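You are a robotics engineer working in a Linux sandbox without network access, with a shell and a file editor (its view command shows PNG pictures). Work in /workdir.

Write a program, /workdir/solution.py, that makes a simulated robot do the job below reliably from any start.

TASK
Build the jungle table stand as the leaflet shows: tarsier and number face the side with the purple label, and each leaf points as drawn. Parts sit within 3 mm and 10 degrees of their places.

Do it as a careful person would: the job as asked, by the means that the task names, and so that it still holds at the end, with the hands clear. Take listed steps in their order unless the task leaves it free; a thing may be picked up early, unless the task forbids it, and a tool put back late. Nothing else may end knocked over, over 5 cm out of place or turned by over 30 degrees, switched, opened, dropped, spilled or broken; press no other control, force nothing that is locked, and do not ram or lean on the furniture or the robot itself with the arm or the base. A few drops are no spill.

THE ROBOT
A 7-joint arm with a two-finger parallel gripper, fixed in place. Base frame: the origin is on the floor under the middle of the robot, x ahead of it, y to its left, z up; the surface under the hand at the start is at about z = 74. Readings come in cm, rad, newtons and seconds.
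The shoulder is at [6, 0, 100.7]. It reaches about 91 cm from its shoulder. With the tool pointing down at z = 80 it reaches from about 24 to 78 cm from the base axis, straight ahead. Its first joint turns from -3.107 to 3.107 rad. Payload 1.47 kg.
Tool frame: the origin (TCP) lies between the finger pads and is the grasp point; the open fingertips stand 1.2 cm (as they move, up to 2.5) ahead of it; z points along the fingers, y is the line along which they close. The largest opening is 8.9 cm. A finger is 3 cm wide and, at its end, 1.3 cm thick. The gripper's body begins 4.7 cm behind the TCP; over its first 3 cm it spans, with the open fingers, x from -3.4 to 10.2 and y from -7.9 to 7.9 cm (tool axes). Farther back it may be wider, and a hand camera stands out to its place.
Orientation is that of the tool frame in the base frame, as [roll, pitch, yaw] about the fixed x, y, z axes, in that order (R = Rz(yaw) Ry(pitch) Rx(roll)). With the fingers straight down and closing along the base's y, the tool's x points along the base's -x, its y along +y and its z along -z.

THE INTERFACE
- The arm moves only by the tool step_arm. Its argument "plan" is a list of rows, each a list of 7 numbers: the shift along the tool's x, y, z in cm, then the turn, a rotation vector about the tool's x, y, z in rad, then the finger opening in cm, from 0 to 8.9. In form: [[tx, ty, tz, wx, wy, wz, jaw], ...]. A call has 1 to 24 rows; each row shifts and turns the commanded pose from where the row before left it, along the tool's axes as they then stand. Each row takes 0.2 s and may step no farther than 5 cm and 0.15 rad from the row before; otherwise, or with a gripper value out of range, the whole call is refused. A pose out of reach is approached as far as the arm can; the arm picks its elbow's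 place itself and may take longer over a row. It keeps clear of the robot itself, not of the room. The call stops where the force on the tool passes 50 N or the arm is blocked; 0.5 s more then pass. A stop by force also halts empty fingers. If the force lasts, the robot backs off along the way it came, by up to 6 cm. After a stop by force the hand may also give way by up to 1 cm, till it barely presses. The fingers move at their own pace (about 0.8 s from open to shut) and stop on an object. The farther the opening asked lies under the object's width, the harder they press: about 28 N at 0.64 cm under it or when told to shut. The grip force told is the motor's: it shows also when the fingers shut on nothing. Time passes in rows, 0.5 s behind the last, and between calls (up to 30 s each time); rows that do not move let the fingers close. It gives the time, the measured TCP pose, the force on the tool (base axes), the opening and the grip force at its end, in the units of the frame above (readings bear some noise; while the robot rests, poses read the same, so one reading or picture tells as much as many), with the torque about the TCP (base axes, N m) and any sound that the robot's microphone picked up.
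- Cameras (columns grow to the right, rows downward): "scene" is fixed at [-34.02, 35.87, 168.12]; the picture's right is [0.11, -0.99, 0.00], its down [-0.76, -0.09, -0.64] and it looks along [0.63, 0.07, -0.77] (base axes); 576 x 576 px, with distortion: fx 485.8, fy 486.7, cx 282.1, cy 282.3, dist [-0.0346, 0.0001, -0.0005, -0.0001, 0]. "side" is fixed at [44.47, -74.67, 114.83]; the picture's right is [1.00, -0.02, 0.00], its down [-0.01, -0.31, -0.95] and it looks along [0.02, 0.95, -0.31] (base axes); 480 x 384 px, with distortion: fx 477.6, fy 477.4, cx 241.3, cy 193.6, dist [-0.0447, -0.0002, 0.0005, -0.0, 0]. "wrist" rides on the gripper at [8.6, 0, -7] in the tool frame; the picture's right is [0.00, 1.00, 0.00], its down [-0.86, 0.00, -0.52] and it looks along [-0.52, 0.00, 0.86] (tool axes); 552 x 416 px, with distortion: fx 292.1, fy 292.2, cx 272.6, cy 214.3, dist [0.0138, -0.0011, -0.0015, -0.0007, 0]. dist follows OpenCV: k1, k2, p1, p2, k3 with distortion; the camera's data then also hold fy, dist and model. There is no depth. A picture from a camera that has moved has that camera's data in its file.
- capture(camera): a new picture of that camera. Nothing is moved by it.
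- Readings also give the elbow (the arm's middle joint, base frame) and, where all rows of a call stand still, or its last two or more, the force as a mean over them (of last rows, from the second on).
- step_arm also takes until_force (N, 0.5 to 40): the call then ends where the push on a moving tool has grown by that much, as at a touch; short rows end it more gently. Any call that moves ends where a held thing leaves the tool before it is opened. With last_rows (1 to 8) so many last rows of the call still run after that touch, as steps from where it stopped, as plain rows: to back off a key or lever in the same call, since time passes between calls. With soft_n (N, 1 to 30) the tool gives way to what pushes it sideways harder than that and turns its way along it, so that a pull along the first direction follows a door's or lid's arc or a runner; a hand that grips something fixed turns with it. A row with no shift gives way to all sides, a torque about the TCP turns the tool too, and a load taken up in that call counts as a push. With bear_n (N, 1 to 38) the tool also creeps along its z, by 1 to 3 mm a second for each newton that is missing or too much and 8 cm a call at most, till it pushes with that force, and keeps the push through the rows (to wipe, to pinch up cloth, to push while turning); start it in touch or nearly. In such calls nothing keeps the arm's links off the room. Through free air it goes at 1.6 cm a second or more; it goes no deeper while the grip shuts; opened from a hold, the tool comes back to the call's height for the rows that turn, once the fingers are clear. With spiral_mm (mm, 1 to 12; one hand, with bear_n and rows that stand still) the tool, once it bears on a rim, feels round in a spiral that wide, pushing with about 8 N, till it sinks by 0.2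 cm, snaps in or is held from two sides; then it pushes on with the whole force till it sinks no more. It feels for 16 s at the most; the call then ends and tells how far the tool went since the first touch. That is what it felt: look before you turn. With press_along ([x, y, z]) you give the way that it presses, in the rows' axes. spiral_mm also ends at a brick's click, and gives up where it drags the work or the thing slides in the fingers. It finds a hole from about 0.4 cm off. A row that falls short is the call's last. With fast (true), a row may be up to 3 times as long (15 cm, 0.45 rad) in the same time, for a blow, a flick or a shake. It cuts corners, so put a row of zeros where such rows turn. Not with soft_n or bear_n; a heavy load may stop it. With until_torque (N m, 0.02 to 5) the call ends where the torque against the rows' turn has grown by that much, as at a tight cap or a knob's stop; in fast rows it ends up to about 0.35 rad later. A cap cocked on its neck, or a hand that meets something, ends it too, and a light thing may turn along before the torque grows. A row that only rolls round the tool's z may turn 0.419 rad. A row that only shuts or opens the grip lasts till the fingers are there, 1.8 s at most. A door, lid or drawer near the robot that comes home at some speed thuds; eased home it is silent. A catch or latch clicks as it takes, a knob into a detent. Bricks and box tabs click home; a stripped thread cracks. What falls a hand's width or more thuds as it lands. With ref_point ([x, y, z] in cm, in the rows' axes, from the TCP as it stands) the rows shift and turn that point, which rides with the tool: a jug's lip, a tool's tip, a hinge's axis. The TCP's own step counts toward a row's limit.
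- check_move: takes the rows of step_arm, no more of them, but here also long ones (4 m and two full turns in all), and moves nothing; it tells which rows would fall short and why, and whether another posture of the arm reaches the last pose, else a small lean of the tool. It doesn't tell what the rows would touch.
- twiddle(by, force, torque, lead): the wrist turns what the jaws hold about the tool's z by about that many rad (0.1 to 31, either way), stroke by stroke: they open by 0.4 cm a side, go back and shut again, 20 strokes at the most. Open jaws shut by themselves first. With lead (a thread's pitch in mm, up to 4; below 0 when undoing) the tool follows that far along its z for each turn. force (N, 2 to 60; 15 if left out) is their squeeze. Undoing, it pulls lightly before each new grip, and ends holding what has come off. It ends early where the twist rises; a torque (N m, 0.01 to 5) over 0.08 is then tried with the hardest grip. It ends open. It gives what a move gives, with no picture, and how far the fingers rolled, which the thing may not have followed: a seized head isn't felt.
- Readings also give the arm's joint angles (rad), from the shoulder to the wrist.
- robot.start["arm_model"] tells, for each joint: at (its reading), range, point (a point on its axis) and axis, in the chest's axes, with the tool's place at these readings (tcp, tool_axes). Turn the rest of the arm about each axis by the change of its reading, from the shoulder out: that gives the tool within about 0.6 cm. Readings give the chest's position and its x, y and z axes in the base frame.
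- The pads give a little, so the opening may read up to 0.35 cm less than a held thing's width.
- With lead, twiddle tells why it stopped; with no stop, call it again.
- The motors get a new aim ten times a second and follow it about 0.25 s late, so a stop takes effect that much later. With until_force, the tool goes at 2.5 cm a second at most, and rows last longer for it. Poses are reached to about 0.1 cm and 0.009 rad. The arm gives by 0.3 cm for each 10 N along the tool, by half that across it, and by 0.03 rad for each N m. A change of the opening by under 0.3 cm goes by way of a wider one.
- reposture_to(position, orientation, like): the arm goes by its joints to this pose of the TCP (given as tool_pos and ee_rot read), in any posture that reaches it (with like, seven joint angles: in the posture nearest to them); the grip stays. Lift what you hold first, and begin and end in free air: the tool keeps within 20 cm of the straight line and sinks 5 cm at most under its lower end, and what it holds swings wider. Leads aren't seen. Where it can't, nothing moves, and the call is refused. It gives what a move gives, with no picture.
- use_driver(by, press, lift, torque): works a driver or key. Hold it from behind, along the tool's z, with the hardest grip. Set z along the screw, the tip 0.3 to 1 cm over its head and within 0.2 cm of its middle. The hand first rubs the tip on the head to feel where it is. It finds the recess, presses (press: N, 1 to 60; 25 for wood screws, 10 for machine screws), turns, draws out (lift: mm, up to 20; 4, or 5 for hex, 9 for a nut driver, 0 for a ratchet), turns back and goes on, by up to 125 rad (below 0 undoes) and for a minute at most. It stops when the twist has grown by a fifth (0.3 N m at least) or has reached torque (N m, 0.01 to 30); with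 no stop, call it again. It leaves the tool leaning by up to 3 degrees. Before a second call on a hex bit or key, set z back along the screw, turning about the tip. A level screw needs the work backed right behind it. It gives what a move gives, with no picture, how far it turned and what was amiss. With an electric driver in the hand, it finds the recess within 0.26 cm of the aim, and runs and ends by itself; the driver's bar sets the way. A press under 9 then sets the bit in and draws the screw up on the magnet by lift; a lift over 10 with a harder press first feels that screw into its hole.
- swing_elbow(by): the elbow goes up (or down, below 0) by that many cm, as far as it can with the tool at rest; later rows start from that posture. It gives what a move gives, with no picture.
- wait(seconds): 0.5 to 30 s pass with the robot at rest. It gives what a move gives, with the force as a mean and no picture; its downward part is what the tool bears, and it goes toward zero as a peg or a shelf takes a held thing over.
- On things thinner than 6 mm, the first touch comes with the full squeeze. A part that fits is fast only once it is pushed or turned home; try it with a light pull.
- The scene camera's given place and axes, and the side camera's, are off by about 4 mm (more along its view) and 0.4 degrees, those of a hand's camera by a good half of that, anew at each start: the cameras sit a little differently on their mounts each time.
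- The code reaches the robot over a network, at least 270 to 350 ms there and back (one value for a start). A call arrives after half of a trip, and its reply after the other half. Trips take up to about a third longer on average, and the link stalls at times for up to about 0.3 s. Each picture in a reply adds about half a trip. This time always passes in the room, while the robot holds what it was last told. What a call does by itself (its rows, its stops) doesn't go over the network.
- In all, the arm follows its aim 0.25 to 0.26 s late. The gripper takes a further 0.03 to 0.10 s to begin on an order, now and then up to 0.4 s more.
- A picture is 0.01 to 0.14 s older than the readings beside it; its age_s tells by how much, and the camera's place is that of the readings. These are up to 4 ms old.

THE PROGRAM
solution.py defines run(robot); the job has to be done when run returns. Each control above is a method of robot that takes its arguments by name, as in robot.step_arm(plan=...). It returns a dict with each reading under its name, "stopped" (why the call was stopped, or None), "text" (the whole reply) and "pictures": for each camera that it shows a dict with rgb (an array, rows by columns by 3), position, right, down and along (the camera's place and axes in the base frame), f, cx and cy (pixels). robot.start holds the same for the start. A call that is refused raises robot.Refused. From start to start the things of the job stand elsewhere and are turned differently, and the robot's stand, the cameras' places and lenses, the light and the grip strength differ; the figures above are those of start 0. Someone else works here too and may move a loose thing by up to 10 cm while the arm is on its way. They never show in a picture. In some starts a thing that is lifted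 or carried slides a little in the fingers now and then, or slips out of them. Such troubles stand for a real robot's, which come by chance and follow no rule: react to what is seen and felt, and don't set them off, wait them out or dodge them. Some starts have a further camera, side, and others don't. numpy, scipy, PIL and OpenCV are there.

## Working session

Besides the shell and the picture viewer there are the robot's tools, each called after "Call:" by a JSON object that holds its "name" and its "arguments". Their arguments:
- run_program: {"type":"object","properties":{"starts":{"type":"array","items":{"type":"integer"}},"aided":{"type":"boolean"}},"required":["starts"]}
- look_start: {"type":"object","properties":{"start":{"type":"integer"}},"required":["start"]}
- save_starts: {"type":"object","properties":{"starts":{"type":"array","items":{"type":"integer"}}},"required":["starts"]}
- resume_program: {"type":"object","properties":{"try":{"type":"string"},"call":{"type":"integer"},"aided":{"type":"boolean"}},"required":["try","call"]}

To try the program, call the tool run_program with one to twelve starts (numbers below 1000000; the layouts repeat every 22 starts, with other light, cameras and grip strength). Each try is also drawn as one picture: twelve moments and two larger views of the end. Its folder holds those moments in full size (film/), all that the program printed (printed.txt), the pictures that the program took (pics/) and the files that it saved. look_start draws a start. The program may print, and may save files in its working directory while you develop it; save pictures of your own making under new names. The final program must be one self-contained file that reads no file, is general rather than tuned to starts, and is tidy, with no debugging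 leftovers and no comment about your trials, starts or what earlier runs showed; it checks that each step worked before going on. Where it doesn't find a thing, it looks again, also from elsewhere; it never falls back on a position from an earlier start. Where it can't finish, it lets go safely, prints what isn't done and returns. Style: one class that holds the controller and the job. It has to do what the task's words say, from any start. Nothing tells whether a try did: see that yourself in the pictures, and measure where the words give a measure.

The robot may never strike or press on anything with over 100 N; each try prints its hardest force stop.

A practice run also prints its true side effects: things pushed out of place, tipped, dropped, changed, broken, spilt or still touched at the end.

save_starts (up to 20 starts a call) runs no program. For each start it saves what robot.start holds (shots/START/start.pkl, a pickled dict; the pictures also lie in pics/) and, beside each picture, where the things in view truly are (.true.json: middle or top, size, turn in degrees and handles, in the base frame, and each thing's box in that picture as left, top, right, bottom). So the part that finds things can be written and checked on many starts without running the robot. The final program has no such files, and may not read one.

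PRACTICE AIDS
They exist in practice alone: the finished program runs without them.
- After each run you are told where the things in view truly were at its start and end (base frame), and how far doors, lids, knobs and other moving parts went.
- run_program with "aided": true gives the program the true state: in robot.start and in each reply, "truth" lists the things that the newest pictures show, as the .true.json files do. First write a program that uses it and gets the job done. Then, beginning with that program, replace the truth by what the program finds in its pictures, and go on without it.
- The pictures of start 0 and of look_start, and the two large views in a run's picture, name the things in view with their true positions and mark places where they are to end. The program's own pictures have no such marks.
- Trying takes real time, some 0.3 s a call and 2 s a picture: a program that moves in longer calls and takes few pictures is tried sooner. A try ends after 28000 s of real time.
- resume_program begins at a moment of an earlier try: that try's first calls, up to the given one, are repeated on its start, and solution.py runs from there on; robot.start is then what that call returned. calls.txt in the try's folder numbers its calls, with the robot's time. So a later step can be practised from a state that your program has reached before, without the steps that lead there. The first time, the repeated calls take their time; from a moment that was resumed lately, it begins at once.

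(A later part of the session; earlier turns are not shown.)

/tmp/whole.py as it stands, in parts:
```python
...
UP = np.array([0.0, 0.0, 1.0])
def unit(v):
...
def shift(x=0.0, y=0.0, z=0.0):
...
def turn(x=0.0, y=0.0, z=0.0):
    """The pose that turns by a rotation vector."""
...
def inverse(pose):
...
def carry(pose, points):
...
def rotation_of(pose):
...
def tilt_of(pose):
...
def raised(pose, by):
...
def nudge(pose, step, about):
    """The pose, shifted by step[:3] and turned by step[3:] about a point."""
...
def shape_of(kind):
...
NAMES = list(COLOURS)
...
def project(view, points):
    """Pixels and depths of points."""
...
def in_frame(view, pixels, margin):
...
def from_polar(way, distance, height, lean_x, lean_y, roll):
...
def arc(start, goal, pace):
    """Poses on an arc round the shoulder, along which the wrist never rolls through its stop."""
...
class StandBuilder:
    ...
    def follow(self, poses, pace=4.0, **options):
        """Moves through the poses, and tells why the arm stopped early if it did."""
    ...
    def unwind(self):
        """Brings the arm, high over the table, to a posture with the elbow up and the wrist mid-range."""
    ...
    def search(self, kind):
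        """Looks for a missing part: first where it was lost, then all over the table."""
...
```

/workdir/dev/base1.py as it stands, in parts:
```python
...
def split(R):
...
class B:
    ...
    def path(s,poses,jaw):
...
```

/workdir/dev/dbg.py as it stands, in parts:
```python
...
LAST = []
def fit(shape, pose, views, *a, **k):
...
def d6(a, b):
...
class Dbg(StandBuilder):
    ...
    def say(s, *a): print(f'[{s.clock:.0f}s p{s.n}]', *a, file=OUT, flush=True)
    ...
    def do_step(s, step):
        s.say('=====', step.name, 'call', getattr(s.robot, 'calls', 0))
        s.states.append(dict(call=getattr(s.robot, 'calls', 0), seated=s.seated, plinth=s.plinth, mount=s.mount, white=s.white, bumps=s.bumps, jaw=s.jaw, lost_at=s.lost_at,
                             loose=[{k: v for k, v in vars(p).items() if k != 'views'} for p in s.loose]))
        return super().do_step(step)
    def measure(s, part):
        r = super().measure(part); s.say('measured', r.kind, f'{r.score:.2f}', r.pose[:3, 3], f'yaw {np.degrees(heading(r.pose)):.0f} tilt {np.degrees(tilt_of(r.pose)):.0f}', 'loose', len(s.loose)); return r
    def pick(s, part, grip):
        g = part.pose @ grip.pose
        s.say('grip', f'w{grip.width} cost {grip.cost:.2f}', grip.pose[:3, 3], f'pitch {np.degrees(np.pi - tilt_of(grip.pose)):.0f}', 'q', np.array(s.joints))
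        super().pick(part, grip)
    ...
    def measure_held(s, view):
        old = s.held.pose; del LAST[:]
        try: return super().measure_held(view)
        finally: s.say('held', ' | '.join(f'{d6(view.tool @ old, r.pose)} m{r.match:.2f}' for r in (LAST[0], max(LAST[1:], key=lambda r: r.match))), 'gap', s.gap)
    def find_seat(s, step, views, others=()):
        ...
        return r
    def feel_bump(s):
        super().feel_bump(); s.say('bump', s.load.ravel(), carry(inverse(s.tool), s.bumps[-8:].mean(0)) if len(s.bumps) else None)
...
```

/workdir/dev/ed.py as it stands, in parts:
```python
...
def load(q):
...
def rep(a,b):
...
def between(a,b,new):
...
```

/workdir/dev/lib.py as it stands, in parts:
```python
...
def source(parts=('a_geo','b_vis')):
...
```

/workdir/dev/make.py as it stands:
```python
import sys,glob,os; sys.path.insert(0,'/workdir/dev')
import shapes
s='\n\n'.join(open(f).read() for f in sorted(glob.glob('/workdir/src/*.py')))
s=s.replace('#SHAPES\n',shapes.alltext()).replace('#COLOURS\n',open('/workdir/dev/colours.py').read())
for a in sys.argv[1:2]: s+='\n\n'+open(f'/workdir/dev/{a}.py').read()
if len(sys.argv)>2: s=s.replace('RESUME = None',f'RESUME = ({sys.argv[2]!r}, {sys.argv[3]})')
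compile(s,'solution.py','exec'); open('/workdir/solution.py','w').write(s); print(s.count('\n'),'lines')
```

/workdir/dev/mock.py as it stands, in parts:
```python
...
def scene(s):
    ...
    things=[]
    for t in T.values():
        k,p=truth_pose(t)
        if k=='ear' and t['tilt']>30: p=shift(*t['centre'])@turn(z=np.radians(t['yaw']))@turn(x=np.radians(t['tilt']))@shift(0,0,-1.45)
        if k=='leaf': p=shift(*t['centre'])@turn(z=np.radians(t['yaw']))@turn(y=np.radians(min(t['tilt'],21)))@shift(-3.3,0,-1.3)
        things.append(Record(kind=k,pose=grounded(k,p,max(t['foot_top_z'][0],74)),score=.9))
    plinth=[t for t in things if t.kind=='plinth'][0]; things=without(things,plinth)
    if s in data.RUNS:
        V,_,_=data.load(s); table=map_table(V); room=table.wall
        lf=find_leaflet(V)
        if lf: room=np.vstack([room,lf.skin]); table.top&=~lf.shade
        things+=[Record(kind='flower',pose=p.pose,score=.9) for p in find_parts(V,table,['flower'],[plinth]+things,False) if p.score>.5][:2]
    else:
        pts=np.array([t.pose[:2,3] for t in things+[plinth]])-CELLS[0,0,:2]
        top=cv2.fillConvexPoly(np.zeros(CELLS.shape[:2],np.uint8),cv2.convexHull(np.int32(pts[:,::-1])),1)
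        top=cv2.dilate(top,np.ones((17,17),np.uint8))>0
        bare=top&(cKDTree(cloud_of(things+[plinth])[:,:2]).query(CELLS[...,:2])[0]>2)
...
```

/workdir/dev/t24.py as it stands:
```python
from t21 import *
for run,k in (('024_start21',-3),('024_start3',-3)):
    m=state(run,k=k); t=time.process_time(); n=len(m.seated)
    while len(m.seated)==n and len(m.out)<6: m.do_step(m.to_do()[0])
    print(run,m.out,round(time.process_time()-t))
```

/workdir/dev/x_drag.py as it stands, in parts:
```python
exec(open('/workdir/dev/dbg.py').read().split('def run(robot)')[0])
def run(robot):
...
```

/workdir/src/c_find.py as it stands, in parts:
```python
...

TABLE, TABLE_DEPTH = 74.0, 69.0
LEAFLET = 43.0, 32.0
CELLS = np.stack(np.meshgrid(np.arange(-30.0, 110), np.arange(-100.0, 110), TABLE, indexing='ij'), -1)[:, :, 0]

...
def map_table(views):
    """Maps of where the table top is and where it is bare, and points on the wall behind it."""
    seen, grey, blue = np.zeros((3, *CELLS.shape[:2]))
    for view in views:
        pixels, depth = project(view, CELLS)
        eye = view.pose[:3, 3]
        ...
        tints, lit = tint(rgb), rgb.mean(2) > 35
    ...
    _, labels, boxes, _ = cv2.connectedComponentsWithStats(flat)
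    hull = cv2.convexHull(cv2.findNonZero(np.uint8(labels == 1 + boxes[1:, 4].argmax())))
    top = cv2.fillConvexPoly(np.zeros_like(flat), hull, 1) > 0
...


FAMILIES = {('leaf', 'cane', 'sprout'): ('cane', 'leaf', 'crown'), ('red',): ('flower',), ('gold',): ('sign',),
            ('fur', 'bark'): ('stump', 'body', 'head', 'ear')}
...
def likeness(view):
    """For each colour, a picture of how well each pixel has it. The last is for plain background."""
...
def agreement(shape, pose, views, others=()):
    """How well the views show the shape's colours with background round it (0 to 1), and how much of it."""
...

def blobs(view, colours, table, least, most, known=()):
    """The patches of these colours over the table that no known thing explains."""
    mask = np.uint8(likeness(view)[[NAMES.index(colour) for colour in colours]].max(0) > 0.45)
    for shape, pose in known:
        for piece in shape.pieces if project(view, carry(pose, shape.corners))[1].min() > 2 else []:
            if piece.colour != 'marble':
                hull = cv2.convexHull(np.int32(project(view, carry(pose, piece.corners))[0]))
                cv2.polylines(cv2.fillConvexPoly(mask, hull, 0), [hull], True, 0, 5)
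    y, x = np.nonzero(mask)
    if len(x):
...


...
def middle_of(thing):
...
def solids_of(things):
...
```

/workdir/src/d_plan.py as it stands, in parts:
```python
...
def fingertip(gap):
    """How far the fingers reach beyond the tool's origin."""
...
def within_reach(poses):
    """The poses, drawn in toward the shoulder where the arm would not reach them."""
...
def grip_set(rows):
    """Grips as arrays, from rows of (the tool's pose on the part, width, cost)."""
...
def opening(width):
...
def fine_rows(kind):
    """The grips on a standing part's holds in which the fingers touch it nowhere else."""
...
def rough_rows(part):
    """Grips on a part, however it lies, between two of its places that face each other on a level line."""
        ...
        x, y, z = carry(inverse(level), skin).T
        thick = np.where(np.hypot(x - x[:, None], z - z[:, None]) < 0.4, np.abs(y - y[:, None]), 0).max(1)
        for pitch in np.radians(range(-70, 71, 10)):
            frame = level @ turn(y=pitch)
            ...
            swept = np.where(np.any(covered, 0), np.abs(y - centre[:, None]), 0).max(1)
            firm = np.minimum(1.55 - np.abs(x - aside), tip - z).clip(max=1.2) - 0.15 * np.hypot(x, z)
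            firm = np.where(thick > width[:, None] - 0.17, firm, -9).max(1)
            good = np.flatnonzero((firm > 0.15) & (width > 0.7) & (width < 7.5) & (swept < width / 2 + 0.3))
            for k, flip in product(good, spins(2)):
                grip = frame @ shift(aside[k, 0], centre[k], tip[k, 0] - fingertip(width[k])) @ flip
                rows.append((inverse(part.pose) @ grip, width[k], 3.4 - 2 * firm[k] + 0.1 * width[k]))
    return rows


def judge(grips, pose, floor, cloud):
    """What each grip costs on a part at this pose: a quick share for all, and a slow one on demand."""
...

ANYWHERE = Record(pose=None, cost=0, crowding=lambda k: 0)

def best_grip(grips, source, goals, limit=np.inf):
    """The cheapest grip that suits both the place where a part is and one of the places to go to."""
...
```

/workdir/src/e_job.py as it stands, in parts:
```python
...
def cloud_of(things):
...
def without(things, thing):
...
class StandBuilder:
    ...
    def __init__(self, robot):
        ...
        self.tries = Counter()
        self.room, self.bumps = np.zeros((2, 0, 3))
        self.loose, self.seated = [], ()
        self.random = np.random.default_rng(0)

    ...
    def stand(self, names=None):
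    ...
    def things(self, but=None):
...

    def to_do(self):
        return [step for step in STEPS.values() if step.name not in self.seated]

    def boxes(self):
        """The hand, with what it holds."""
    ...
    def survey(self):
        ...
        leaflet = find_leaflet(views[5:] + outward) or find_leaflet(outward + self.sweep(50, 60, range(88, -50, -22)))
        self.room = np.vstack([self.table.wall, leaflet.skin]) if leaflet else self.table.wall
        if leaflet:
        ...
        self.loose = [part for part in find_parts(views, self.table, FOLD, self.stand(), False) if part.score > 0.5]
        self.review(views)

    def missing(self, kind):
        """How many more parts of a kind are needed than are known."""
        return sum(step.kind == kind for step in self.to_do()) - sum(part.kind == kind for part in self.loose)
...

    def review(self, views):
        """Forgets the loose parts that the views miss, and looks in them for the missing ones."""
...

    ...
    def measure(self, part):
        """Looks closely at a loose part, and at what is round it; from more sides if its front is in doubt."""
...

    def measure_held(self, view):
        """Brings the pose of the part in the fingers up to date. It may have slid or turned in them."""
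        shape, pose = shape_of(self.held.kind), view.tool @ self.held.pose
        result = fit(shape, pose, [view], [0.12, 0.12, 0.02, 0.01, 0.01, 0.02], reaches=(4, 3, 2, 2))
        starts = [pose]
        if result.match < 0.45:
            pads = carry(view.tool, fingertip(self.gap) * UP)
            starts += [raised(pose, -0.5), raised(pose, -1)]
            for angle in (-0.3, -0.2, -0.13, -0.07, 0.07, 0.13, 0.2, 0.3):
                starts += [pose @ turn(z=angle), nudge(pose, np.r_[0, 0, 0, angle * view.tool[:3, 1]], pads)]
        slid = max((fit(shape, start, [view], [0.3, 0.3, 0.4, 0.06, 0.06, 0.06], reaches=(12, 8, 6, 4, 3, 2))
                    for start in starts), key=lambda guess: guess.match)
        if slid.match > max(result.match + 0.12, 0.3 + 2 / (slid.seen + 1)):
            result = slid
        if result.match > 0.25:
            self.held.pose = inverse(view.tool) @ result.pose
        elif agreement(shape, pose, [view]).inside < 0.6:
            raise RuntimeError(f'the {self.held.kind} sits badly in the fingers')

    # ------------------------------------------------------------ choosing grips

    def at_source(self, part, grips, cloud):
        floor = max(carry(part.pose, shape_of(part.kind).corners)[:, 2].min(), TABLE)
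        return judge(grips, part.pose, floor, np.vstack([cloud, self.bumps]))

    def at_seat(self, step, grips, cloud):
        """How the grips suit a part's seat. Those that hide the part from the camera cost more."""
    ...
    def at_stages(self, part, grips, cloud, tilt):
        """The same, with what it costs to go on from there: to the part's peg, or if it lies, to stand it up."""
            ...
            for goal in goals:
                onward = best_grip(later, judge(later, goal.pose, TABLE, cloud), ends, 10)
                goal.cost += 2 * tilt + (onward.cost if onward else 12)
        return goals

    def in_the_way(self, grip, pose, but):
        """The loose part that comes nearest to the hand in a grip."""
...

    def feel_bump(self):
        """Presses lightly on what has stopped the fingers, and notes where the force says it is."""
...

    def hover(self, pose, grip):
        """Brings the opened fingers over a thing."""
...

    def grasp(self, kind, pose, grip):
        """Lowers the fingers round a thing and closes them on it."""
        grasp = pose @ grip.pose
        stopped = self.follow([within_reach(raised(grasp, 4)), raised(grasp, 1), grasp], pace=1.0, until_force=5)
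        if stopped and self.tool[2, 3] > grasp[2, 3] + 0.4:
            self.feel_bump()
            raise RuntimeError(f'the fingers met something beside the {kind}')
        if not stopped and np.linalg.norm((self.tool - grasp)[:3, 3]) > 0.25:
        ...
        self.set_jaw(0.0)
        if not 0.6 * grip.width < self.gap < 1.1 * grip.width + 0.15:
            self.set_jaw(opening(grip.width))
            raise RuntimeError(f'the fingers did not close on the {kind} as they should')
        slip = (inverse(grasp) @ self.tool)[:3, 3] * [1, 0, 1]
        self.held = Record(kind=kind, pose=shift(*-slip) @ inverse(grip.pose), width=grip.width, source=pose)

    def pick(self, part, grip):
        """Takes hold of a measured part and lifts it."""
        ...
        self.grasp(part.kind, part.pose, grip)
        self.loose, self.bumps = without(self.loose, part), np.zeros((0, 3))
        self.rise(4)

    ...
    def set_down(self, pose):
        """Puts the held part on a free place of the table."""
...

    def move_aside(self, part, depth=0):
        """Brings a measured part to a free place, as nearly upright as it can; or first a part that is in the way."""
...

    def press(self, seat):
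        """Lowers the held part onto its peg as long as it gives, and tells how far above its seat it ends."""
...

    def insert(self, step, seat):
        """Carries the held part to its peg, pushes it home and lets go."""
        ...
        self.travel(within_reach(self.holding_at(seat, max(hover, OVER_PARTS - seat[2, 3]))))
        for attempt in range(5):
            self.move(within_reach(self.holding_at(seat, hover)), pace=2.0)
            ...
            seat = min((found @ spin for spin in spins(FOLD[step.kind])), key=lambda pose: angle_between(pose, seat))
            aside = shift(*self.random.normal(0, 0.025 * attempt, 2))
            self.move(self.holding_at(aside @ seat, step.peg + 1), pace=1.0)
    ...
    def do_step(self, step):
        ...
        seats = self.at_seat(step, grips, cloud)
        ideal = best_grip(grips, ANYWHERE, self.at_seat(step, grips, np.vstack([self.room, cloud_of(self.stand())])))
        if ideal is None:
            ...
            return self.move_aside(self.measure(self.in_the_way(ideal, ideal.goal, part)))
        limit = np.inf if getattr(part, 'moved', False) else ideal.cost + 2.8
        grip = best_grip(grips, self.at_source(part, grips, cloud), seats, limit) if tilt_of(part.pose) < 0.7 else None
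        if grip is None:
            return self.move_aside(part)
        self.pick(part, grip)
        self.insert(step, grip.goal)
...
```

```bash
cd /workdir; cat > dev/presses.py <<'P'
import sys,re,glob,numpy as np
np.set_printoptions(precision=2,suppress=True)
allp=[]
for f in sorted(sum([glob.glob(f'/workdir/runs/{a}/trace.txt') for a in sys.argv[1:]],[])):
    P=[];name=None
    for l in open(f):
        m=re.search(r'===== (.*) call',l)
        if m: name=m[1]
        m=re.search(r'press left (\S+) \[(.*?)\]',l)
        if m: P.append((name,float(m[1]),np.array(m[2].split(),float)))
    o=np.array([p[2] for p in P]); bad=np.array([p[1]>.6 for p in P])
    if len(P)==0: continue
    allp+=P
    print(f.split('/')[-2],len(P),'fail',bad.sum(),'mean',o.mean(0),'sd',o.std(0),'|',' '.join(f'{p[0].split()[-1]}{p[2]}' for p in P if p[1]>.6)[:150])
r=np.array([np.linalg.norm(p[2]) for p in allp]); bad=np.array([p[1]>.6 for p in allp])
for a,b in ((0,.04),(.04,.08),(.08,.12),(.12,.16),(.16,.5)): k=(r>=a)&(r<b); print(a,k.sum(),bad[k].mean().round(2))
kinds=np.array([p[0].split()[-1] for p in allp]); print({k:f'{bad[kinds==k].sum()}/{(kinds==k).sum()}' for k in set(kinds.tolist())})
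P
python3 dev/presses.py '026_*' '024_*' 020_start5;  sed -n '/===== stump/,/===== head/p' runs/026_start120/trace.txt | grep -v "front\|\] gap" | cut -c1-150 | head -44
```

```text
024_start2 23 fail 2 mean [ 0.06 -0.01] sd [0.06 0.05] | flower[0.03 0.  ] sign[ 0.03 -0.14]
024_start21 7 fail 1 mean [ 0.03 -0.04] sd [0.08 0.05] | body[ 0.13 -0.09]
024_start3 8 fail 2 mean [ 0.03 -0.  ] sd [0.07 0.04] | flower[0.07 0.08] flower[ 0.16 -0.01]
026_start110 21 fail 4 mean [0.06 0.02] sd [0.07 0.07] | ear[-0.06 -0.03] ear[ 0.09 -0.02] ear[ 0.11 -0.02] ear[-0.02 -0.03]
026_start111 22 fail 5 mean [0.05 0.01] sd [0.06 0.05] | stump[0.09 0.  ] flower[0.06 0.01] flower[ 0.06 -0.01] cane[ 0.09 -0.08] cane[ 0.15 -0.03]
026_start113 22 fail 5 mean [ 0.05 -0.03] sd [0.08 0.05] | flower[ 0.11 -0.  ] flower[ 0.1  -0.02] flower[ 0.05 -0.07] cane[ 0.1  -0.03] cane[0.12 0.06]
026_start114 19 fail 2 mean [ 0.05 -0.04] sd [0.05 0.06] | cane[ 0.13 -0.03] sign[0.01 0.11]
026_start117 24 fail 7 mean [ 0.02 -0.03] sd [0.08 0.1 ] | ear[ 0.01 -0.05] ear[0.07 0.02] cane[0.11 0.01] cane[ 0.08 -0.05] cane[-0.04  0.01] leaf[ 0.14 -0.04] leaf[0.   0.35]
026_start118 18 fail 1 mean [0.03 0.05] sd [0.05 0.05] | leaf[0.1  0.04]
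026_start119 17 fail 0 mean [0.07 0.06] sd [0.05 0.03] | 
026_start120 27 fail 10 mean [ 0.05 -0.01] sd [0.07 0.05] | stump[0.07 0.1 ] flower[0.03 0.  ] flower[0.01 0.  ] flower[ 0.01 -0.03] body[ 0.2  -0.03] ear[ 0.18 -0.11] ear[0.08 0.02] cane[0.11 0.04] cane[ 0.05 
026_start121 18 fail 1 mean [0.06 0.03] sd [0.05 0.04] | ear[0.1 0. ]
026_start122 19 fail 2 mean [0.04 0.04] sd [0.07 0.04] | flower[-0.02  0.02] flower[0.01 0.07]
026_start123 18 fail 1 mean [0.05 0.04] sd [0.05 0.06] | cane[0.03 0.06]
0 44 0.14
0.04 80 0.11
0.08 75 0.21
0.12 37 0.22
0.16 27 0.15
{'body': '2/16', 'stump': '2/16', 'head': '0/14', 'crown': '0/12', 'sign': '2/18', 'flower': '13/41', 'cane': '12/72', 'leaf': '3/39', 'ear': '9/35'}
[124s p24] ===== stump call 64
[166s p26] measured stump 0.82 [56.3  -7.09 74.  ] yaw -18 tilt 0 loose 17
[166s p26] grip w1.0 cost 0.17 [0.   0.   4.99] pitch 0 q [-0.05  0.29 -0.07  2.03  0.02  0.83 -1.04]
[184s p28] held [ 0.14 -0.04 -0.01] [0.1 1.  0.1] m0.37 | [-0.12 -0.07 -0.53] [-0.8  0.3  0.2] m0.52 gap 1.01
[184s p28] stand [-0.02 -0.02 -0.03] [0.  0.  0.1] m0.37
[190s p28] press left 1.16 [0.07 0.1 ] [ 0.  -0.1  1.5]
[191s p29] held [-0.08 -0.07  0.  ] [-0.6  0.8  0.1] m0.47 | [-0.12 -0.1  -0.  ] [-2.   1.6  0.3] m0.53 gap 1.01
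[191s p29] stand [ 0.02 -0.01 -0.03] [ 0.  0. -0.] m0.41
[196s p29] press left -0.02 [-0.03  0.  ] [-1.6 -0.1  0.3]
[199s p30] check [-0.03  0.03 -0.02] [ 0.8 -0.1 -0.9] m0.71 True True
[199s p30] ===== left flower call 90
[211s p32] measured flower 0.77 [ 26.85 -13.    74.03] yaw -7 tilt 0 loose 16
[211s p32] grip w2.8 cost 0.94 [0.27 0.   3.65] pitch 10 q [-0.11 -0.62 -0.47  2.83 -0.34  0.9   0.27]
[232s p34] held [-0.03 -0.02 -0.  ] [ 0.1 -0.2 -0.3] m0.78 | [-0.04 -0.01 -0.01] [ 0.1 -0.3 -0.6] m0.78 gap 2.73
[232s p34] stand [-0.01  0.06 -0.01] [ 0.2 -0.1 -0. ] m0.49
[238s p34] press left 1.20 [0.03 0.  ] [-1.   0.4  0. ]
[239s p35] held [-0.01  0.   -0.  ] [ 0.  -0.1 -0.2] m0.77 | [-0.01  0.   -0.01] [ 0.  -0.1 -0.3] m0.77 gap 2.73
[239s p35] stand [ 0.    0.01 -0.01] [ 0.2 -0.1 -0. ] m0.50
[244s p35] press left 1.18 [0.01 0.  ] [-0.2 -0.3  0.6]
[245s p36] held [-0.01 -0.   -0.  ] [0.  0.2 0.1] m0.77 | [-0.03 -0.   -0.01] [0.1 0.3 0.2] m0.77 gap 2.73
[245s p36] stand [ 0.01 -0.01  0.01] [ 0.1 -0.1  0. ] m0.51
[250s p36] press left 1.17 [ 0.01 -0.03] [-0.9 -0.4  0. ]
[251s p37] held [-0.06 -0.01  0.  ] [-0.2  1.   0. ] m0.75 | [-0.07 -0.02  0.01] [-0.4  1.6  0.2] m0.77 gap 2.73
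[251s p37] stand [0. 0. 0.] [ 0.2 -0.1 -0. ] m0.50
[256s p37] press left 0.04 [-0.04  0.02] [-1.1 -0.1  1.9]
[258s p38] check [ 0.01 -0.04 -0.03] [0.4 0.  0.7] m0.83 True True
[258s p38] ===== right flower call 125
[272s p40] measured flower 0.75 [ 62.46 -38.34  73.97] yaw 48 tilt 0 loose 15
[272s p40] grip w2.8 cost 0.31 [0.   0.   3.67] pitch 0 q [-0.61  0.96  0.11  0.88 -0.09  1.31 -0.98]
[292s p42] held [-0.04  0.04  0.02] [-0.  -0.1 -0.1] m0.72 | [-0.   -0.01  0.09] [ 0.1 -0.2  0.2] m0.73 gap 2.78
[292s p42] stand [-0.02 -0.01 -0.01] [0.1 0.  0.1] m0.52
[298s p42] press left 0.30 [0.18 0.04] [ 0.1 -0.6 -1.6]
[301s p43] check [-0.01 -0.02 -0.  ] [0.2 0.1 0.5] m0.87 True True
[301s p43] ===== body call 146
[315s p45] measured body 0.62 [ 33.99 -32.95  74.58] yaw 58 tilt 1 loose 14
[315s p45] grip w1.0 cost 0.23 [-0.   -0.    6.79] pitch 0 q [-0.84  0.04 -0.03  2.31 -0.    0.79  0.01]
[348s p47] held [-0.05  0.06 -0.  ] [0.1 0.1 0.7] m0.49 | [-0.04  0.08 -0.04] [0.6 0.4 0.9] m0.50 gap 1.0
[348s p47] stand [-0.02 -0.04 -0.  ] [ 0.   0.  -0.1] m0.58 m0.71
[348s p47]   seat [-0.03  0.02  0.  ] [0.  0.  0.2]
[353s p47] press left 1.25 [ 0.2  -0.03] [ 0.1 -0.3  0.3]
[354s p48] held [ 0.03 -0.13 -0.01] [-0.5 -0.1  0.5] m0.51 | [ 0.05 -0.16 -0.02] [-1.4 -0.1  0.2] m0.51 gap 1.0
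[354s p48] stand [ 0.02  0.02 -0.01] [0. 0. 0.] m0.57 m0.72
[354s p48]   seat [-0.02  0.    0.  ] [ 0.   0.  -0.4]
[359s p48] press left 0.09 [0.01 0.03] [0.  0.1 0.5]
```

```bash
cd /workdir; cat > dev/x_bias.py <<'P'
np.set_printoptions(precision=2, suppress=True, linewidth=160)
class X(StandBuilder):
    def note(s, reply, aim=None):
        r = super().note(reply, aim)
        if aim is not None and not r: s.aim = aim
        return r
def run(robot):
    s = X(robot); s.unwind(); s.jaw = 2.0
    for r, roll in ((34, 0), (48, 1.2), (62, -1)):
        base = from_polar(0, r, 100, 0, 0, roll); s.follow(arc(s.aim, base, 4)); M = []
        for k in range(7):
            row = []
            for z, pace, opt in ((0, 2, {}), (-2, 1, {}), (-2.7, .4, dict(until_force=6)), (-3.1, .4, dict(until_force=6)), (-4.5, .4, dict(until_force=6))):
                s.follow([raised(base, z)], pace, **opt); row.append(np.r_[(s.tool - s.aim)[:3, 3], 10 * rotation_of(s.tool @ inverse(s.aim))])
            M.append(row)
        M = np.array(M); print(r); print(np.c_[M.mean(0), M.std(0)[:, :3]]); print('step sd', np.diff(M, axis=1).std(0)[:, :2].ravel())
P
python3 dev/make.py x_bias
```

```text
1800 lines
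```

Call:
{"name": "resume_program", "arguments": {"try": "026_start120", "call": 1}}

```text
start 120: the program ran to its end; ended at 157 s after 109 calls; force stops 0; side effects: none; picture: runs/027_start120/film.png
truly, at the start (base frame, cm): marble plinth middle [40.7, 1.8, 75.8], turned -117.0 degrees; bamboo cane middle [55.2, 34.7, 78.4], turned -177.0 degrees; bamboo cane middle [46.6, 26.4, 78.4], turned 34.0 degrees; bamboo cane middle [55.5, 11.5, 77.9], turned -40.0 degrees; bamboo cane middle [65.4, 10.1, 77.9], turned -173.0 degrees; bamboo cane middle [36.6, 30.2, 78.4], turned -20.0 degrees; bamboo leaf middle [50.0, 34.7, 75.9], turned -90.0 degrees; bamboo leaf middle [41.5, 35.3, 75.1], turned 178.0 degrees; bamboo leaf middle [54.1, 49.3, 74.6], turned 26.0 degrees; leaf crown middle [27.6, 25.1, 77.1], turned 38.0 degrees; number sign middle [52.6, -34.4, 78.3], turned 56.0 degrees; tree stump middle [56.3, -7.1, 75.9], turned 161.0 degrees; tarsier body middle [33.5, -32.6, 77.3], turned 58.0 degrees; tarsier head middle [43.5, -42.0, 76.4], turned 55.0 degrees; tarsier ear middle [65.8, -5.5, 75.5], turned -51.0 degrees; tarsier ear middle [35.9, -15.7, 76.0], turned -5.0 degrees
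truly, at the end (base frame, cm): marble plinth middle [40.7, 1.8, 75.8], turned -117.0 degrees; bamboo cane middle [55.2, 34.7, 78.4], turned -177.0 degrees; bamboo cane middle [46.6, 26.4, 78.4], turned 34.0 degrees; bamboo cane middle [55.5, 11.5, 77.9], turned -40.0 degrees; bamboo cane middle [65.4, 10.1, 77.9], turned -173.0 degrees; bamboo cane middle [36.6, 30.2, 78.4], turned -20.0 degrees; bamboo leaf middle [50.0, 34.7, 75.9], turned -90.0 degrees; bamboo leaf middle [41.5, 35.3, 75.1], turned 178.0 degrees; bamboo leaf middle [54.1, 49.3, 74.6], turned 26.0 degrees; leaf crown middle [27.6, 25.1, 77.1], turned 38.0 degrees; number sign middle [52.6, -34.4, 78.3], turned 56.0 degrees; tree stump middle [56.3, -7.1, 75.9], turned 161.0 degrees; tarsier body middle [33.5, -32.6, 77.3], turned 58.0 degrees; tarsier head middle [43.5, -42.0, 76.4], turned 55.0 degrees; tarsier ear middle [65.8, -5.5, 75.5], turned -51.0 degrees; tarsier ear middle [35.9, -15.7, 76.0], turned -5.0 degrees
34
[[ 0.03 -0.04 -0.   -0.04 -0.04  0.03  0.03  0.06  0.05]
 [ 0.05 -0.07 -0.06 -0.04 -0.02  0.02  0.04  0.04  0.05]
 [ 0.05 -0.06 -0.03 -0.04 -0.02  0.02  0.03  0.04  0.06]
 [ 0.06 -0.06 -0.06 -0.04 -0.03  0.02  0.06  0.03  0.07]
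 [ 0.06 -0.05 -0.06 -0.04 -0.02  0.02  0.05  0.03  0.06]]
step sd [0.03 0.04 0.04 0.03 0.05 0.03 0.1  0.04]
48
[[ 0.05  0.02 -0.01 -0.   -0.01  0.01  0.07  0.03  0.07]
 [ 0.05  0.    0.    0.    0.01  0.01  0.03  0.03  0.08]
 [ 0.06 -0.    0.02  0.    0.    0.01  0.05  0.05  0.05]
 [ 0.06 -0.01  0.01  0.    0.    0.01  0.04  0.04  0.05]
 [ 0.05 -0.07 -0.    0.    0.    0.01  0.06  0.04  0.05]]
step sd [0.07 0.05 0.04 0.06 0.04 0.07 0.04 0.04]
62
[[ 0.05 -0.01 -0.02 -0.   -0.01  0.03  0.02  0.05  0.07]
 [ 0.02 -0.   -0.01  0.01  0.01  0.03  0.06  0.01  0.03]
 [ 0.07  0.02 -0.   -0.01 -0.01  0.04  0.04  0.04  0.03]
 [ 0.04  0.02 -0.01  0.    0.    0.03  0.04  0.04  0.04]
 [ 0.03 -0.   -0.02  0.   -0.    0.04  0.05  0.04  0.03]]
step sd [0.06 0.04 0.08 0.04 0.05 0.05 0.05 0.05]
```

```bash
cd /workdir; python3 - <<'P'
import sys; sys.path.insert(0,'dev')
from ed import *
load('src/c_find.py')
between('    hull = cv2.convexHull(cv2.findNonZero(','FAMILIES =',
'''    flat = labels == 1 + boxes[1:, 4].argmax()
    hull = cv2.convexHull(cv2.findNonZero(np.uint8(flat)))
    corners = cv2.approxPolyDP(hull, 2, True)[:, 0, ::-1] + CELLS[0, 0, :2]
    a, _ = front = max(zip(corners, np.roll(corners, 1, 0)),
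                       key=lambda side: np.linalg.norm(side[1] - side[0]) - np.linalg.norm(side[0] + side[1]))
    along = unit(np.subtract(*front))
    foot = a - along * (along @ a)
    edge = shift(*foot, TABLE) @ turn(z=np.arctan2(foot[1], foot[0]))
    back, left, _ = np.moveaxis(carry(inverse(edge), CELLS), -1, 0)
    end = left[flat & (back < SHELF[0] - 4)].min() - 0.5
    top = (cv2.fillConvexPoly(np.zeros(flat.shape, np.uint8), hull, 1) > 0) & (back < TABLE_DEPTH) & (left > end)
    wall = product([TABLE_DEPTH], range(-75, 76, 3), range(1, 60, 3))
    shelf = [(x, end - SHELF[1] - y, z) for x, y, z in product(range(SHELF[0], 70, 2), range(0, 24, 2), range(0, SHELF[2] + 1, 2))
             if y == 0 or z == SHELF[2]]
    return Record(top=top, bare=top & (grey > 0.55 * seen) & (blue < 0.3 * seen), room=carry(edge, [*wall, *shelf]))


''')
rep('"""Maps of where the table top is and where it is bare, and points on the wall behind it."""','"""Maps of where the table top is and where it is bare, and points on the wall and the shelf beside it."""')
rep("TABLE, TABLE_DEPTH = 74.0, 69.0\n","TABLE, TABLE_DEPTH = 74.0, 69.0\nSHELF = 18, 2, 16  # At the table's right end: how far back it begins, how far off it stands and how much higher.\n")
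rep('''def blobs(view, colours, table, least, most, known=()):
    """The patches of these colours over the table that no known thing explains."""
    mask = np.uint8(likeness(view)[[NAMES.index(colour) for colour in colours]].max(0) > 0.45)
    for shape, pose in known:
        for piece in shape.pieces if project(view, carry(pose, shape.corners))[1].min() > 2 else []:
            if piece.colour != 'marble':
                hull = cv2.convexHull(np.int32(project(view, carry(pose, piece.corners))[0]))
                cv2.polylines(cv2.fillConvexPoly(mask, hull, 0), [hull], True, 0, 5)
''','''def covered(view, things, but=None):
    """The pixels that show these things or their fringes, but for their pieces of one colour."""
    mask = np.zeros(view.rgb.shape[:2], np.uint8)
    for shape, pose in things:
        for piece in shape.pieces:
            pixels, depth = project(view, carry(pose, piece.corners))
            if piece.colour != but and depth.min() > 1:
                hull = cv2.convexHull(np.int32(pixels.round()))
                cv2.polylines(cv2.fillConvexPoly(mask, hull, 1), [hull], True, 1, 5)
    return mask > 0


def find_clutter(centre, views, things):
    """Points on low things round a place, such as a tray's pins and rim: where all views show sharp edges."""
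    steps = np.arange(-7, 7.1, 0.2)
    points = np.stack(np.meshgrid(centre[0] + steps, centre[1] + steps, TABLE + np.array([0.9, 1.5, 2.1])), -1)
    marked, clean = np.zeros((2, *points.shape[:3]), bool)
    for view in views:
        grey = np.log(cv2.GaussianBlur(view.rgb.mean(2), (0, 0), 0.8) + 12)
        hidden = covered(view, [*things, *view.hand])
        sharp = (np.hypot(*np.gradient(grey - cv2.GaussianBlur(grey, (0, 0), 1.8))) > 0.016) & ~hidden
        pixels, depth = project(view, points)
        x, y = np.moveaxis(np.where(in_frame(view, pixels, 0)[..., None], pixels, 0).round().astype(int), -1, 0)
        near = cv2.distanceTransform(np.uint8(~sharp), cv2.DIST_L2, 3)[y, x] * depth / view.focal[0] < 0.2
        shown = in_frame(view, pixels, 2) & ~hidden[y, x]
        marked, clean = marked | near & shown, clean | ~near & shown
    solid = np.logical_and.accumulate(marked & ~clean, axis=2)
    return points[cv2.erode(np.uint8(solid), np.ones((3, 3), np.uint8)) > 0]


def blobs(view, colours, table, least, most, known=()):
    """The patches of these colours over the table that no known thing explains."""
    coloured = likeness(view)[[NAMES.index(colour) for colour in colours]].max(0) > 0.45
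    mask = np.uint8(coloured & ~covered(view, known, 'marble'))
''')
load('src/d_plan.py')
rep('''        thick = np.where(np.hypot(x - x[:, None], z - z[:, None]) < 0.4, np.abs(y - y[:, None]), 0).max(1)
''','''        across = np.where(np.hypot(x - x[:, None], z - z[:, None]) < 0.4, np.abs(y - y[:, None]), 0)
        thick, opposite = across.max(1), across.argmax(1)
''')
rep('''            firm = np.minimum(1.55 - np.abs(x - aside), tip - z).clip(max=1.2) - 0.15 * np.hypot(x, z)
            firm = np.where(thick > width[:, None] - 0.17, firm, -9).max(1)
            good = np.flatnonzero((firm > 0.15) & (width > 0.7)''','''            on_pad = np.minimum(1.55 - np.abs(x - aside), tip - z).clip(max=1.2)
            firm = np.minimum(on_pad, on_pad[:, opposite]) / (1 + 0.2 * np.hypot(x, z))
            firm = np.where(thick > width[:, None] - 0.17, firm, -9).max(1)
            good = np.flatnonzero((firm > 0.15) & (width > 0.7)''')
rep("3.4 - 2 * firm[k] + 0.1 * width[k]","0.5 + 0.8 / firm[k] + 0.1 * width[k]")
rep('''ANYWHERE =''','''def snags(grips, pose, clutter):
    """How many of the points would lie under or between the fingers in each grip."""
    counts = []
    for tool, width in zip(pose @ grips.pose, grips.width):
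        x, y, z = carry(inverse(tool), clutter).T
        counts.append(np.sum((np.abs(x) < 1.7) & (np.abs(y) < opening(width) / 2 + 1.5) & (z < fingertip(width) + 0.1)))
    return np.array(counts)


ANYWHERE =''')
load('src/e_job.py')
rep("self.room, self.bumps = np.zeros((2, 0, 3))\n        self.loose, self.seated = [], ()","self.room, self.clutter = np.zeros((2, 0, 3))\n        self.loose, self.failed, self.seated = [], [], ()")
rep("self.room = np.vstack([self.table.wall, leaflet.skin]) if leaflet else self.table.wall","self.room = np.vstack([self.table.room, leaflet.skin]) if leaflet else self.table.room")
rep('''        self.review(views)
        return self.measure(part) if moved else part
''','''        self.review(views)
        self.clutter = find_clutter(middle_of(part), views, solids_of(self.things()))
        return self.measure(part) if moved else part
''')
between('    def measure_held(self, view):','    # ------------------------------------------------------------ choosing grips',
'''    def measure_held(self, view):
        """Brings the pose of the part in the fingers up to date. It may have slid in them, and a leaf have turned."""
        shape, pose = shape_of(self.held.kind), self.held.pose
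        result = fit(shape, view.tool @ pose, [view], [0.12, 0.12, 0.02, 0.01, 0.01, 0.02], reaches=(4, 3, 2, 2))
        result.pose = inverse(view.tool) @ result.pose
        own = Record(**vars(view))
        own.pose, own.hand = inverse(view.tool) @ view.pose, [(view.hand[0][0], np.eye(4))]
        starts, free = [pose], 0.06 if self.held.kind == 'leaf' else 0.004
        if result.match < 0.45:
            angles = (-0.3, -0.2, -0.13, -0.07, 0.07, 0.13, 0.2, 0.3)
            starts += [shift(*-view.tool[2, :3] * drop) @ pose for drop in (0.5, 1)]
            starts += [nudge(pose, np.r_[0, 0, 0, 0, angle, 0], 2 * UP) for angle in angles]
            starts += [pose @ turn(z=angle) for angle in angles if self.held.kind == 'leaf']
        slid = max((fit(shape, start, [own], [0.3, 0.08, 0.4, free, 0.06, free], reaches=(12, 8, 6, 4, 3, 2))
                    for start in starts), key=lambda guess: guess.match)
        if slid.match > max(result.match + 0.12, 0.3 + 2 / (slid.seen + 1)):
            result = slid
        if result.match > 0.25:
            self.held.pose = result.pose
        elif agreement(shape, pose, [own]).inside < 0.6:
            raise RuntimeError(f'the {self.held.kind} sits badly in the fingers')

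''')
rep('''        return judge(grips, part.pose, floor, np.vstack([cloud, self.bumps]))
''','''        source = judge(grips, part.pose, floor, cloud)
        source.cost += 5 * (1 - 0.6 ** snags(grips, part.pose, self.clutter))
        for tool in self.failed:
            change = part.pose @ grips.pose - tool
            source.cost += 6 * np.exp(-((change * [2, 2, 2, 0.6]) ** 2).sum((1, 2)) / 2)
        return source
''')
rep('''    def at_source(self, part, grips, cloud):
''','''    def at_source(self, part, grips, cloud):
        """How the grips suit a part where it is. Those that may snag, or are like one that failed, cost more."""
''')
between('    def feel_bump(self):','    def hover(','')
rep('''        stopped = self.follow([within_reach(raised(grasp, 4)), raised(grasp, 1), grasp], pace=1.0, until_force=5)
        if stopped and self.tool[2, 3] > grasp[2, 3] + 0.4:
            self.feel_bump()
''','''        self.failed.append(grasp)
        stopped = self.follow([within_reach(raised(grasp, 4)), raised(grasp, 1), grasp], pace=1.0, until_force=5)
        if stopped and self.tool[2, 3] > grasp[2, 3] + 0.4:
''')
rep("self.gap < 1.1 * grip.width + 0.15:","self.gap < grip.width + 0.2:")
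rep("        slip = (inverse(grasp) @ self.tool)[:3, 3] * [1, 0, 1]\n","        self.failed.clear()\n        slip = (inverse(grasp) @ self.tool)[:3, 3] * [1, 0, 1]\n")
rep("self.loose, self.bumps = without(self.loose, part), np.zeros((0, 3))","self.loose = without(self.loose, part)")
between('    def move_aside(self, part, depth=0):','    def press(',
'''    def move_aside(self, part, limit=np.inf, depth=0):
        """Brings a measured part to a free place, as nearly upright as it can, if that costs less than the limit.

        If there is no limit and no way, it first moves the part that is in the way.
        """
        tilt, cloud = tilt_of(part.pose), self.cloud(part)
        grips = grip_set(rough_rows(part) + (fine_rows(part.kind) if tilt < 0.7 else []))
        tilts = np.unique(np.minimum((0, 0.7, 1.1, 4) if part.kind == 'leaf' else (0, 0.2, np.pi / 2, 4), tilt))
        stages = [goal for less in tilts for goal in self.at_stages(part, grips, cloud, less)]
        grip = best_grip(grips, self.at_source(part, grips, cloud), stages, limit)
        if grip:
            self.pick(part, grip)
            self.set_down(grip.goal).moved = tilt < 0.7
        if grip or np.isfinite(limit):
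            return grip is not None
        grip = best_grip(grips, self.at_source(part, grips, self.cloud(self.loose)), [ANYWHERE])
        if grip is None or depth > 1 or len(self.loose) < 2:
            raise RuntimeError(f'the {part.kind} cannot be gripped where it is')
        return self.move_aside(self.measure(self.in_the_way(grip, part.pose, part)), depth=depth + 1)

'''.replace('self.cloud(self.loose)','self.fixtures()'))
rep('''    def to_do(self):''','''    def fixtures(self):
        return np.vstack([self.room, cloud_of(self.stand())])

    def to_do(self):''')
rep("self.at_seat(step, grips, np.vstack([self.room, cloud_of(self.stand())]))","self.at_seat(step, grips, self.fixtures())")
rep('''        limit = np.inf if getattr(part, 'moved', False) else ideal.cost + 2.8
        grip = best_grip(grips, self.at_source(part, grips, cloud), seats, limit) if tilt_of(part.pose) < 0.7 else None
        if grip is None:
            return self.move_aside(part)
''','''        grip = best_grip(grips, self.at_source(part, grips, cloud), seats) if tilt_of(part.pose) < 0.7 else None
        if grip is None:
            return self.move_aside(part)
        if grip.cost > ideal.cost + 2.5 and not getattr(part, 'moved', False) and self.move_aside(part, grip.cost + 1):
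            return None
''')
rep("onward = best_grip(later, judge(later, goal.pose, TABLE, cloud), ends, 10)\n                goal.cost += 2 * tilt + (onward.cost if onward else 12)","onward = best_grip(later, judge(later, goal.pose, TABLE, cloud), ends, 14)\n                goal.cost += 2 * tilt + (onward.cost if onward else 15)")
rep("for attempt in range(5):","for attempt in range(8):")
rep("aside = shift(*self.random.normal(0, 0.025 * attempt, 2))","aside = shift(*carry(turn(z=2.4 * attempt), [min(0.04 * attempt, 0.14), 0, 0]))")
load('dev/dbg.py')
between("    def feel_bump(s):","    def review(s","    def move_aside(s, part, limit=np.inf, depth=0):\n        s.say('aside', part.kind, f'{limit:.1f}', depth); return super().move_aside(part, limit, depth)\n")
rep("bumps=s.bumps, ","")
rep("""f'{d6(view.tool @ old, r.pose)} m{r.match:.2f}' for r in (LAST[0]""","""f'{d6(old, r.pose)} m{r.match:.2f}' for r in (LAST[0]""")
rep("s.say('grip', f'w{grip.width} cost","s.say('grip', f'w{grip.width:.2f} cost")
rep("'loose', len(s.loose)); return r","'loose', len(s.loose), 'clutter', len(s.clutter)); return r")
load('dev/mock.py')
rep("room=table.wall","room=table.room")
P
grep -n "bump\|wall" src/*.py dev/mock.py | cut -c1-120; cd dev; OMP_NUM_THREADS=1 python3 t26.py | sed 's/np.float64//g; s/array//g'; OMP_NUM_THREADS=1 python3 t24.py
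```

```text
src/c_find.py:73:    """Maps of where the table top is and where it is bare, and points on the wall and the shelf beside
src/c_find.py:98:    wall = product([TABLE_DEPTH], range(-75, 76, 3), range(1, 60, 3))
src/c_find.py:101:    return Record(top=top, bare=top & (grey > 0.55 * seen) & (blue < 0.3 * seen), room=carry(edge, [*w
dev/mock.py:29:        table=Record(top=top,bare=bare,wall=np.zeros((0,3))); room=np.zeros((0,3))
026_start113 fine 500 4 [((4.06), (2.7), ([-1.2,  0.4,  2.6]), ([0.3, 0.9, 0. ])), None, ((5.49), (2.7), ([-1.2,  0.4,  2.6]), ([0.3, 0.9, 0. ]))]
026_start113 rough 526 315 [((2.67), (2.96), ([-0.2,  0.6,  2. ]), ([ 0.2,  0.9, -0.3])), ((7.28), (2.77), ([-0.3,  0.6,  3.1]), ([ 0.7,  0.7, -0.1])), ((5.7), (2.89), ([-0.6,  0.8,  2.5]), ([-0.5, -0.8,  0.2]))]
026_start117 fine 500 10 [((3.67), (2.7), ([-1.2, -0.4,  2.6]), ([ 0.3, -0.9,  0. ])), ((6.24), (2.7), ([-1. , -0.4,  2.9]), ([ 0.3, -0.9,  0. ])), ((4.78), (2.7), ([-1. , -0.4,  2.9]), ([ 0.3, -0.9,  0. ]))]
026_start117 rough 554 362 [((2.69), (2.89), ([-0.5, -0.5,  1.9]), ([ 0.2, -0.9, -0.3])), ((7.9), (2.7), ([-0.9, -1.1,  3.2]), ([ 0.7, -0.7, -0.1])), ((5.08), (2.89), ([-0.2, -0.5,  2.1]), ([ 0.2, -0.9, -0.3]))]
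024_start21 ['*ear(w1.3 c8.3 L0>0)t90', '*ear(w1.3 c5.8 L60>18)t11', 'ear(w1.2 c1.8 L11>0)'] 34
024_start3 ['*ear(w1.2 c2.1 L0>0)', 'ear(w1.2 c1.6 L0>0)'] 18
```

```bash
cd /workdir && ls && wc -l src/* && ls dev runs | head -120
```

```text
dev
pics
runs
shots
solution.py
src
start0
v
  214 src/a_geo.py
  217 src/b_vis.py
  336 src/c_find.py
  283 src/d_plan.py
  708 src/e_job.py
 1758 total
dev:
ba.pkl
base0.py
base1.py
cam.py
colours.py
data.py
dbg.py
ed.py
fitshape.py
fitted.json
lib.py
make.py
mock.py
presses.py
shapes.py
sheet.py
show.py
showfit.py
shows.py
t1.py
t10.py
t11.py
t12.py
t13.py
t14.py
t15.py
t16.py
t17.py
t18.py
t19.py
t2.py
t20.py
t21.py
t22.py
t23.py
t24.py
t25.py
t26.py
t27.py
t3.py
t4.py
t5.py
t6.py
t7.py
t8.py
t9.py
tr.sh
x_bias.py
x_drag.py
x_move.py
x_reach.py
x_short.py
x_survey.py

runs:
002_start1
004_start1
005_start1
006_start1
007_start1
008_start1
009_start1
010_start1
010_start10
010_start4
011_start1
011_start4
012_start21
013_start21
014_start21
015_start21
016_start0
016_start1
016_start10
016_start11
016_start2
016_start3
016_start4
016_start5
016_start6
016_start7
016_start8
016_start9
017_start1
018_start1
018_start2
018_start5
018_start6
019_start1
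019_start5
020_start1
020_start5
021_start5
022_start5
023_start21
024_start2
024_start21
024_start3
025_start2
026_start110
026_start111
026_start113
026_start114
026_start116
026_start117
026_start118
026_start119
026_start120
026_start121
026_start122
026_start123
027_start120
```

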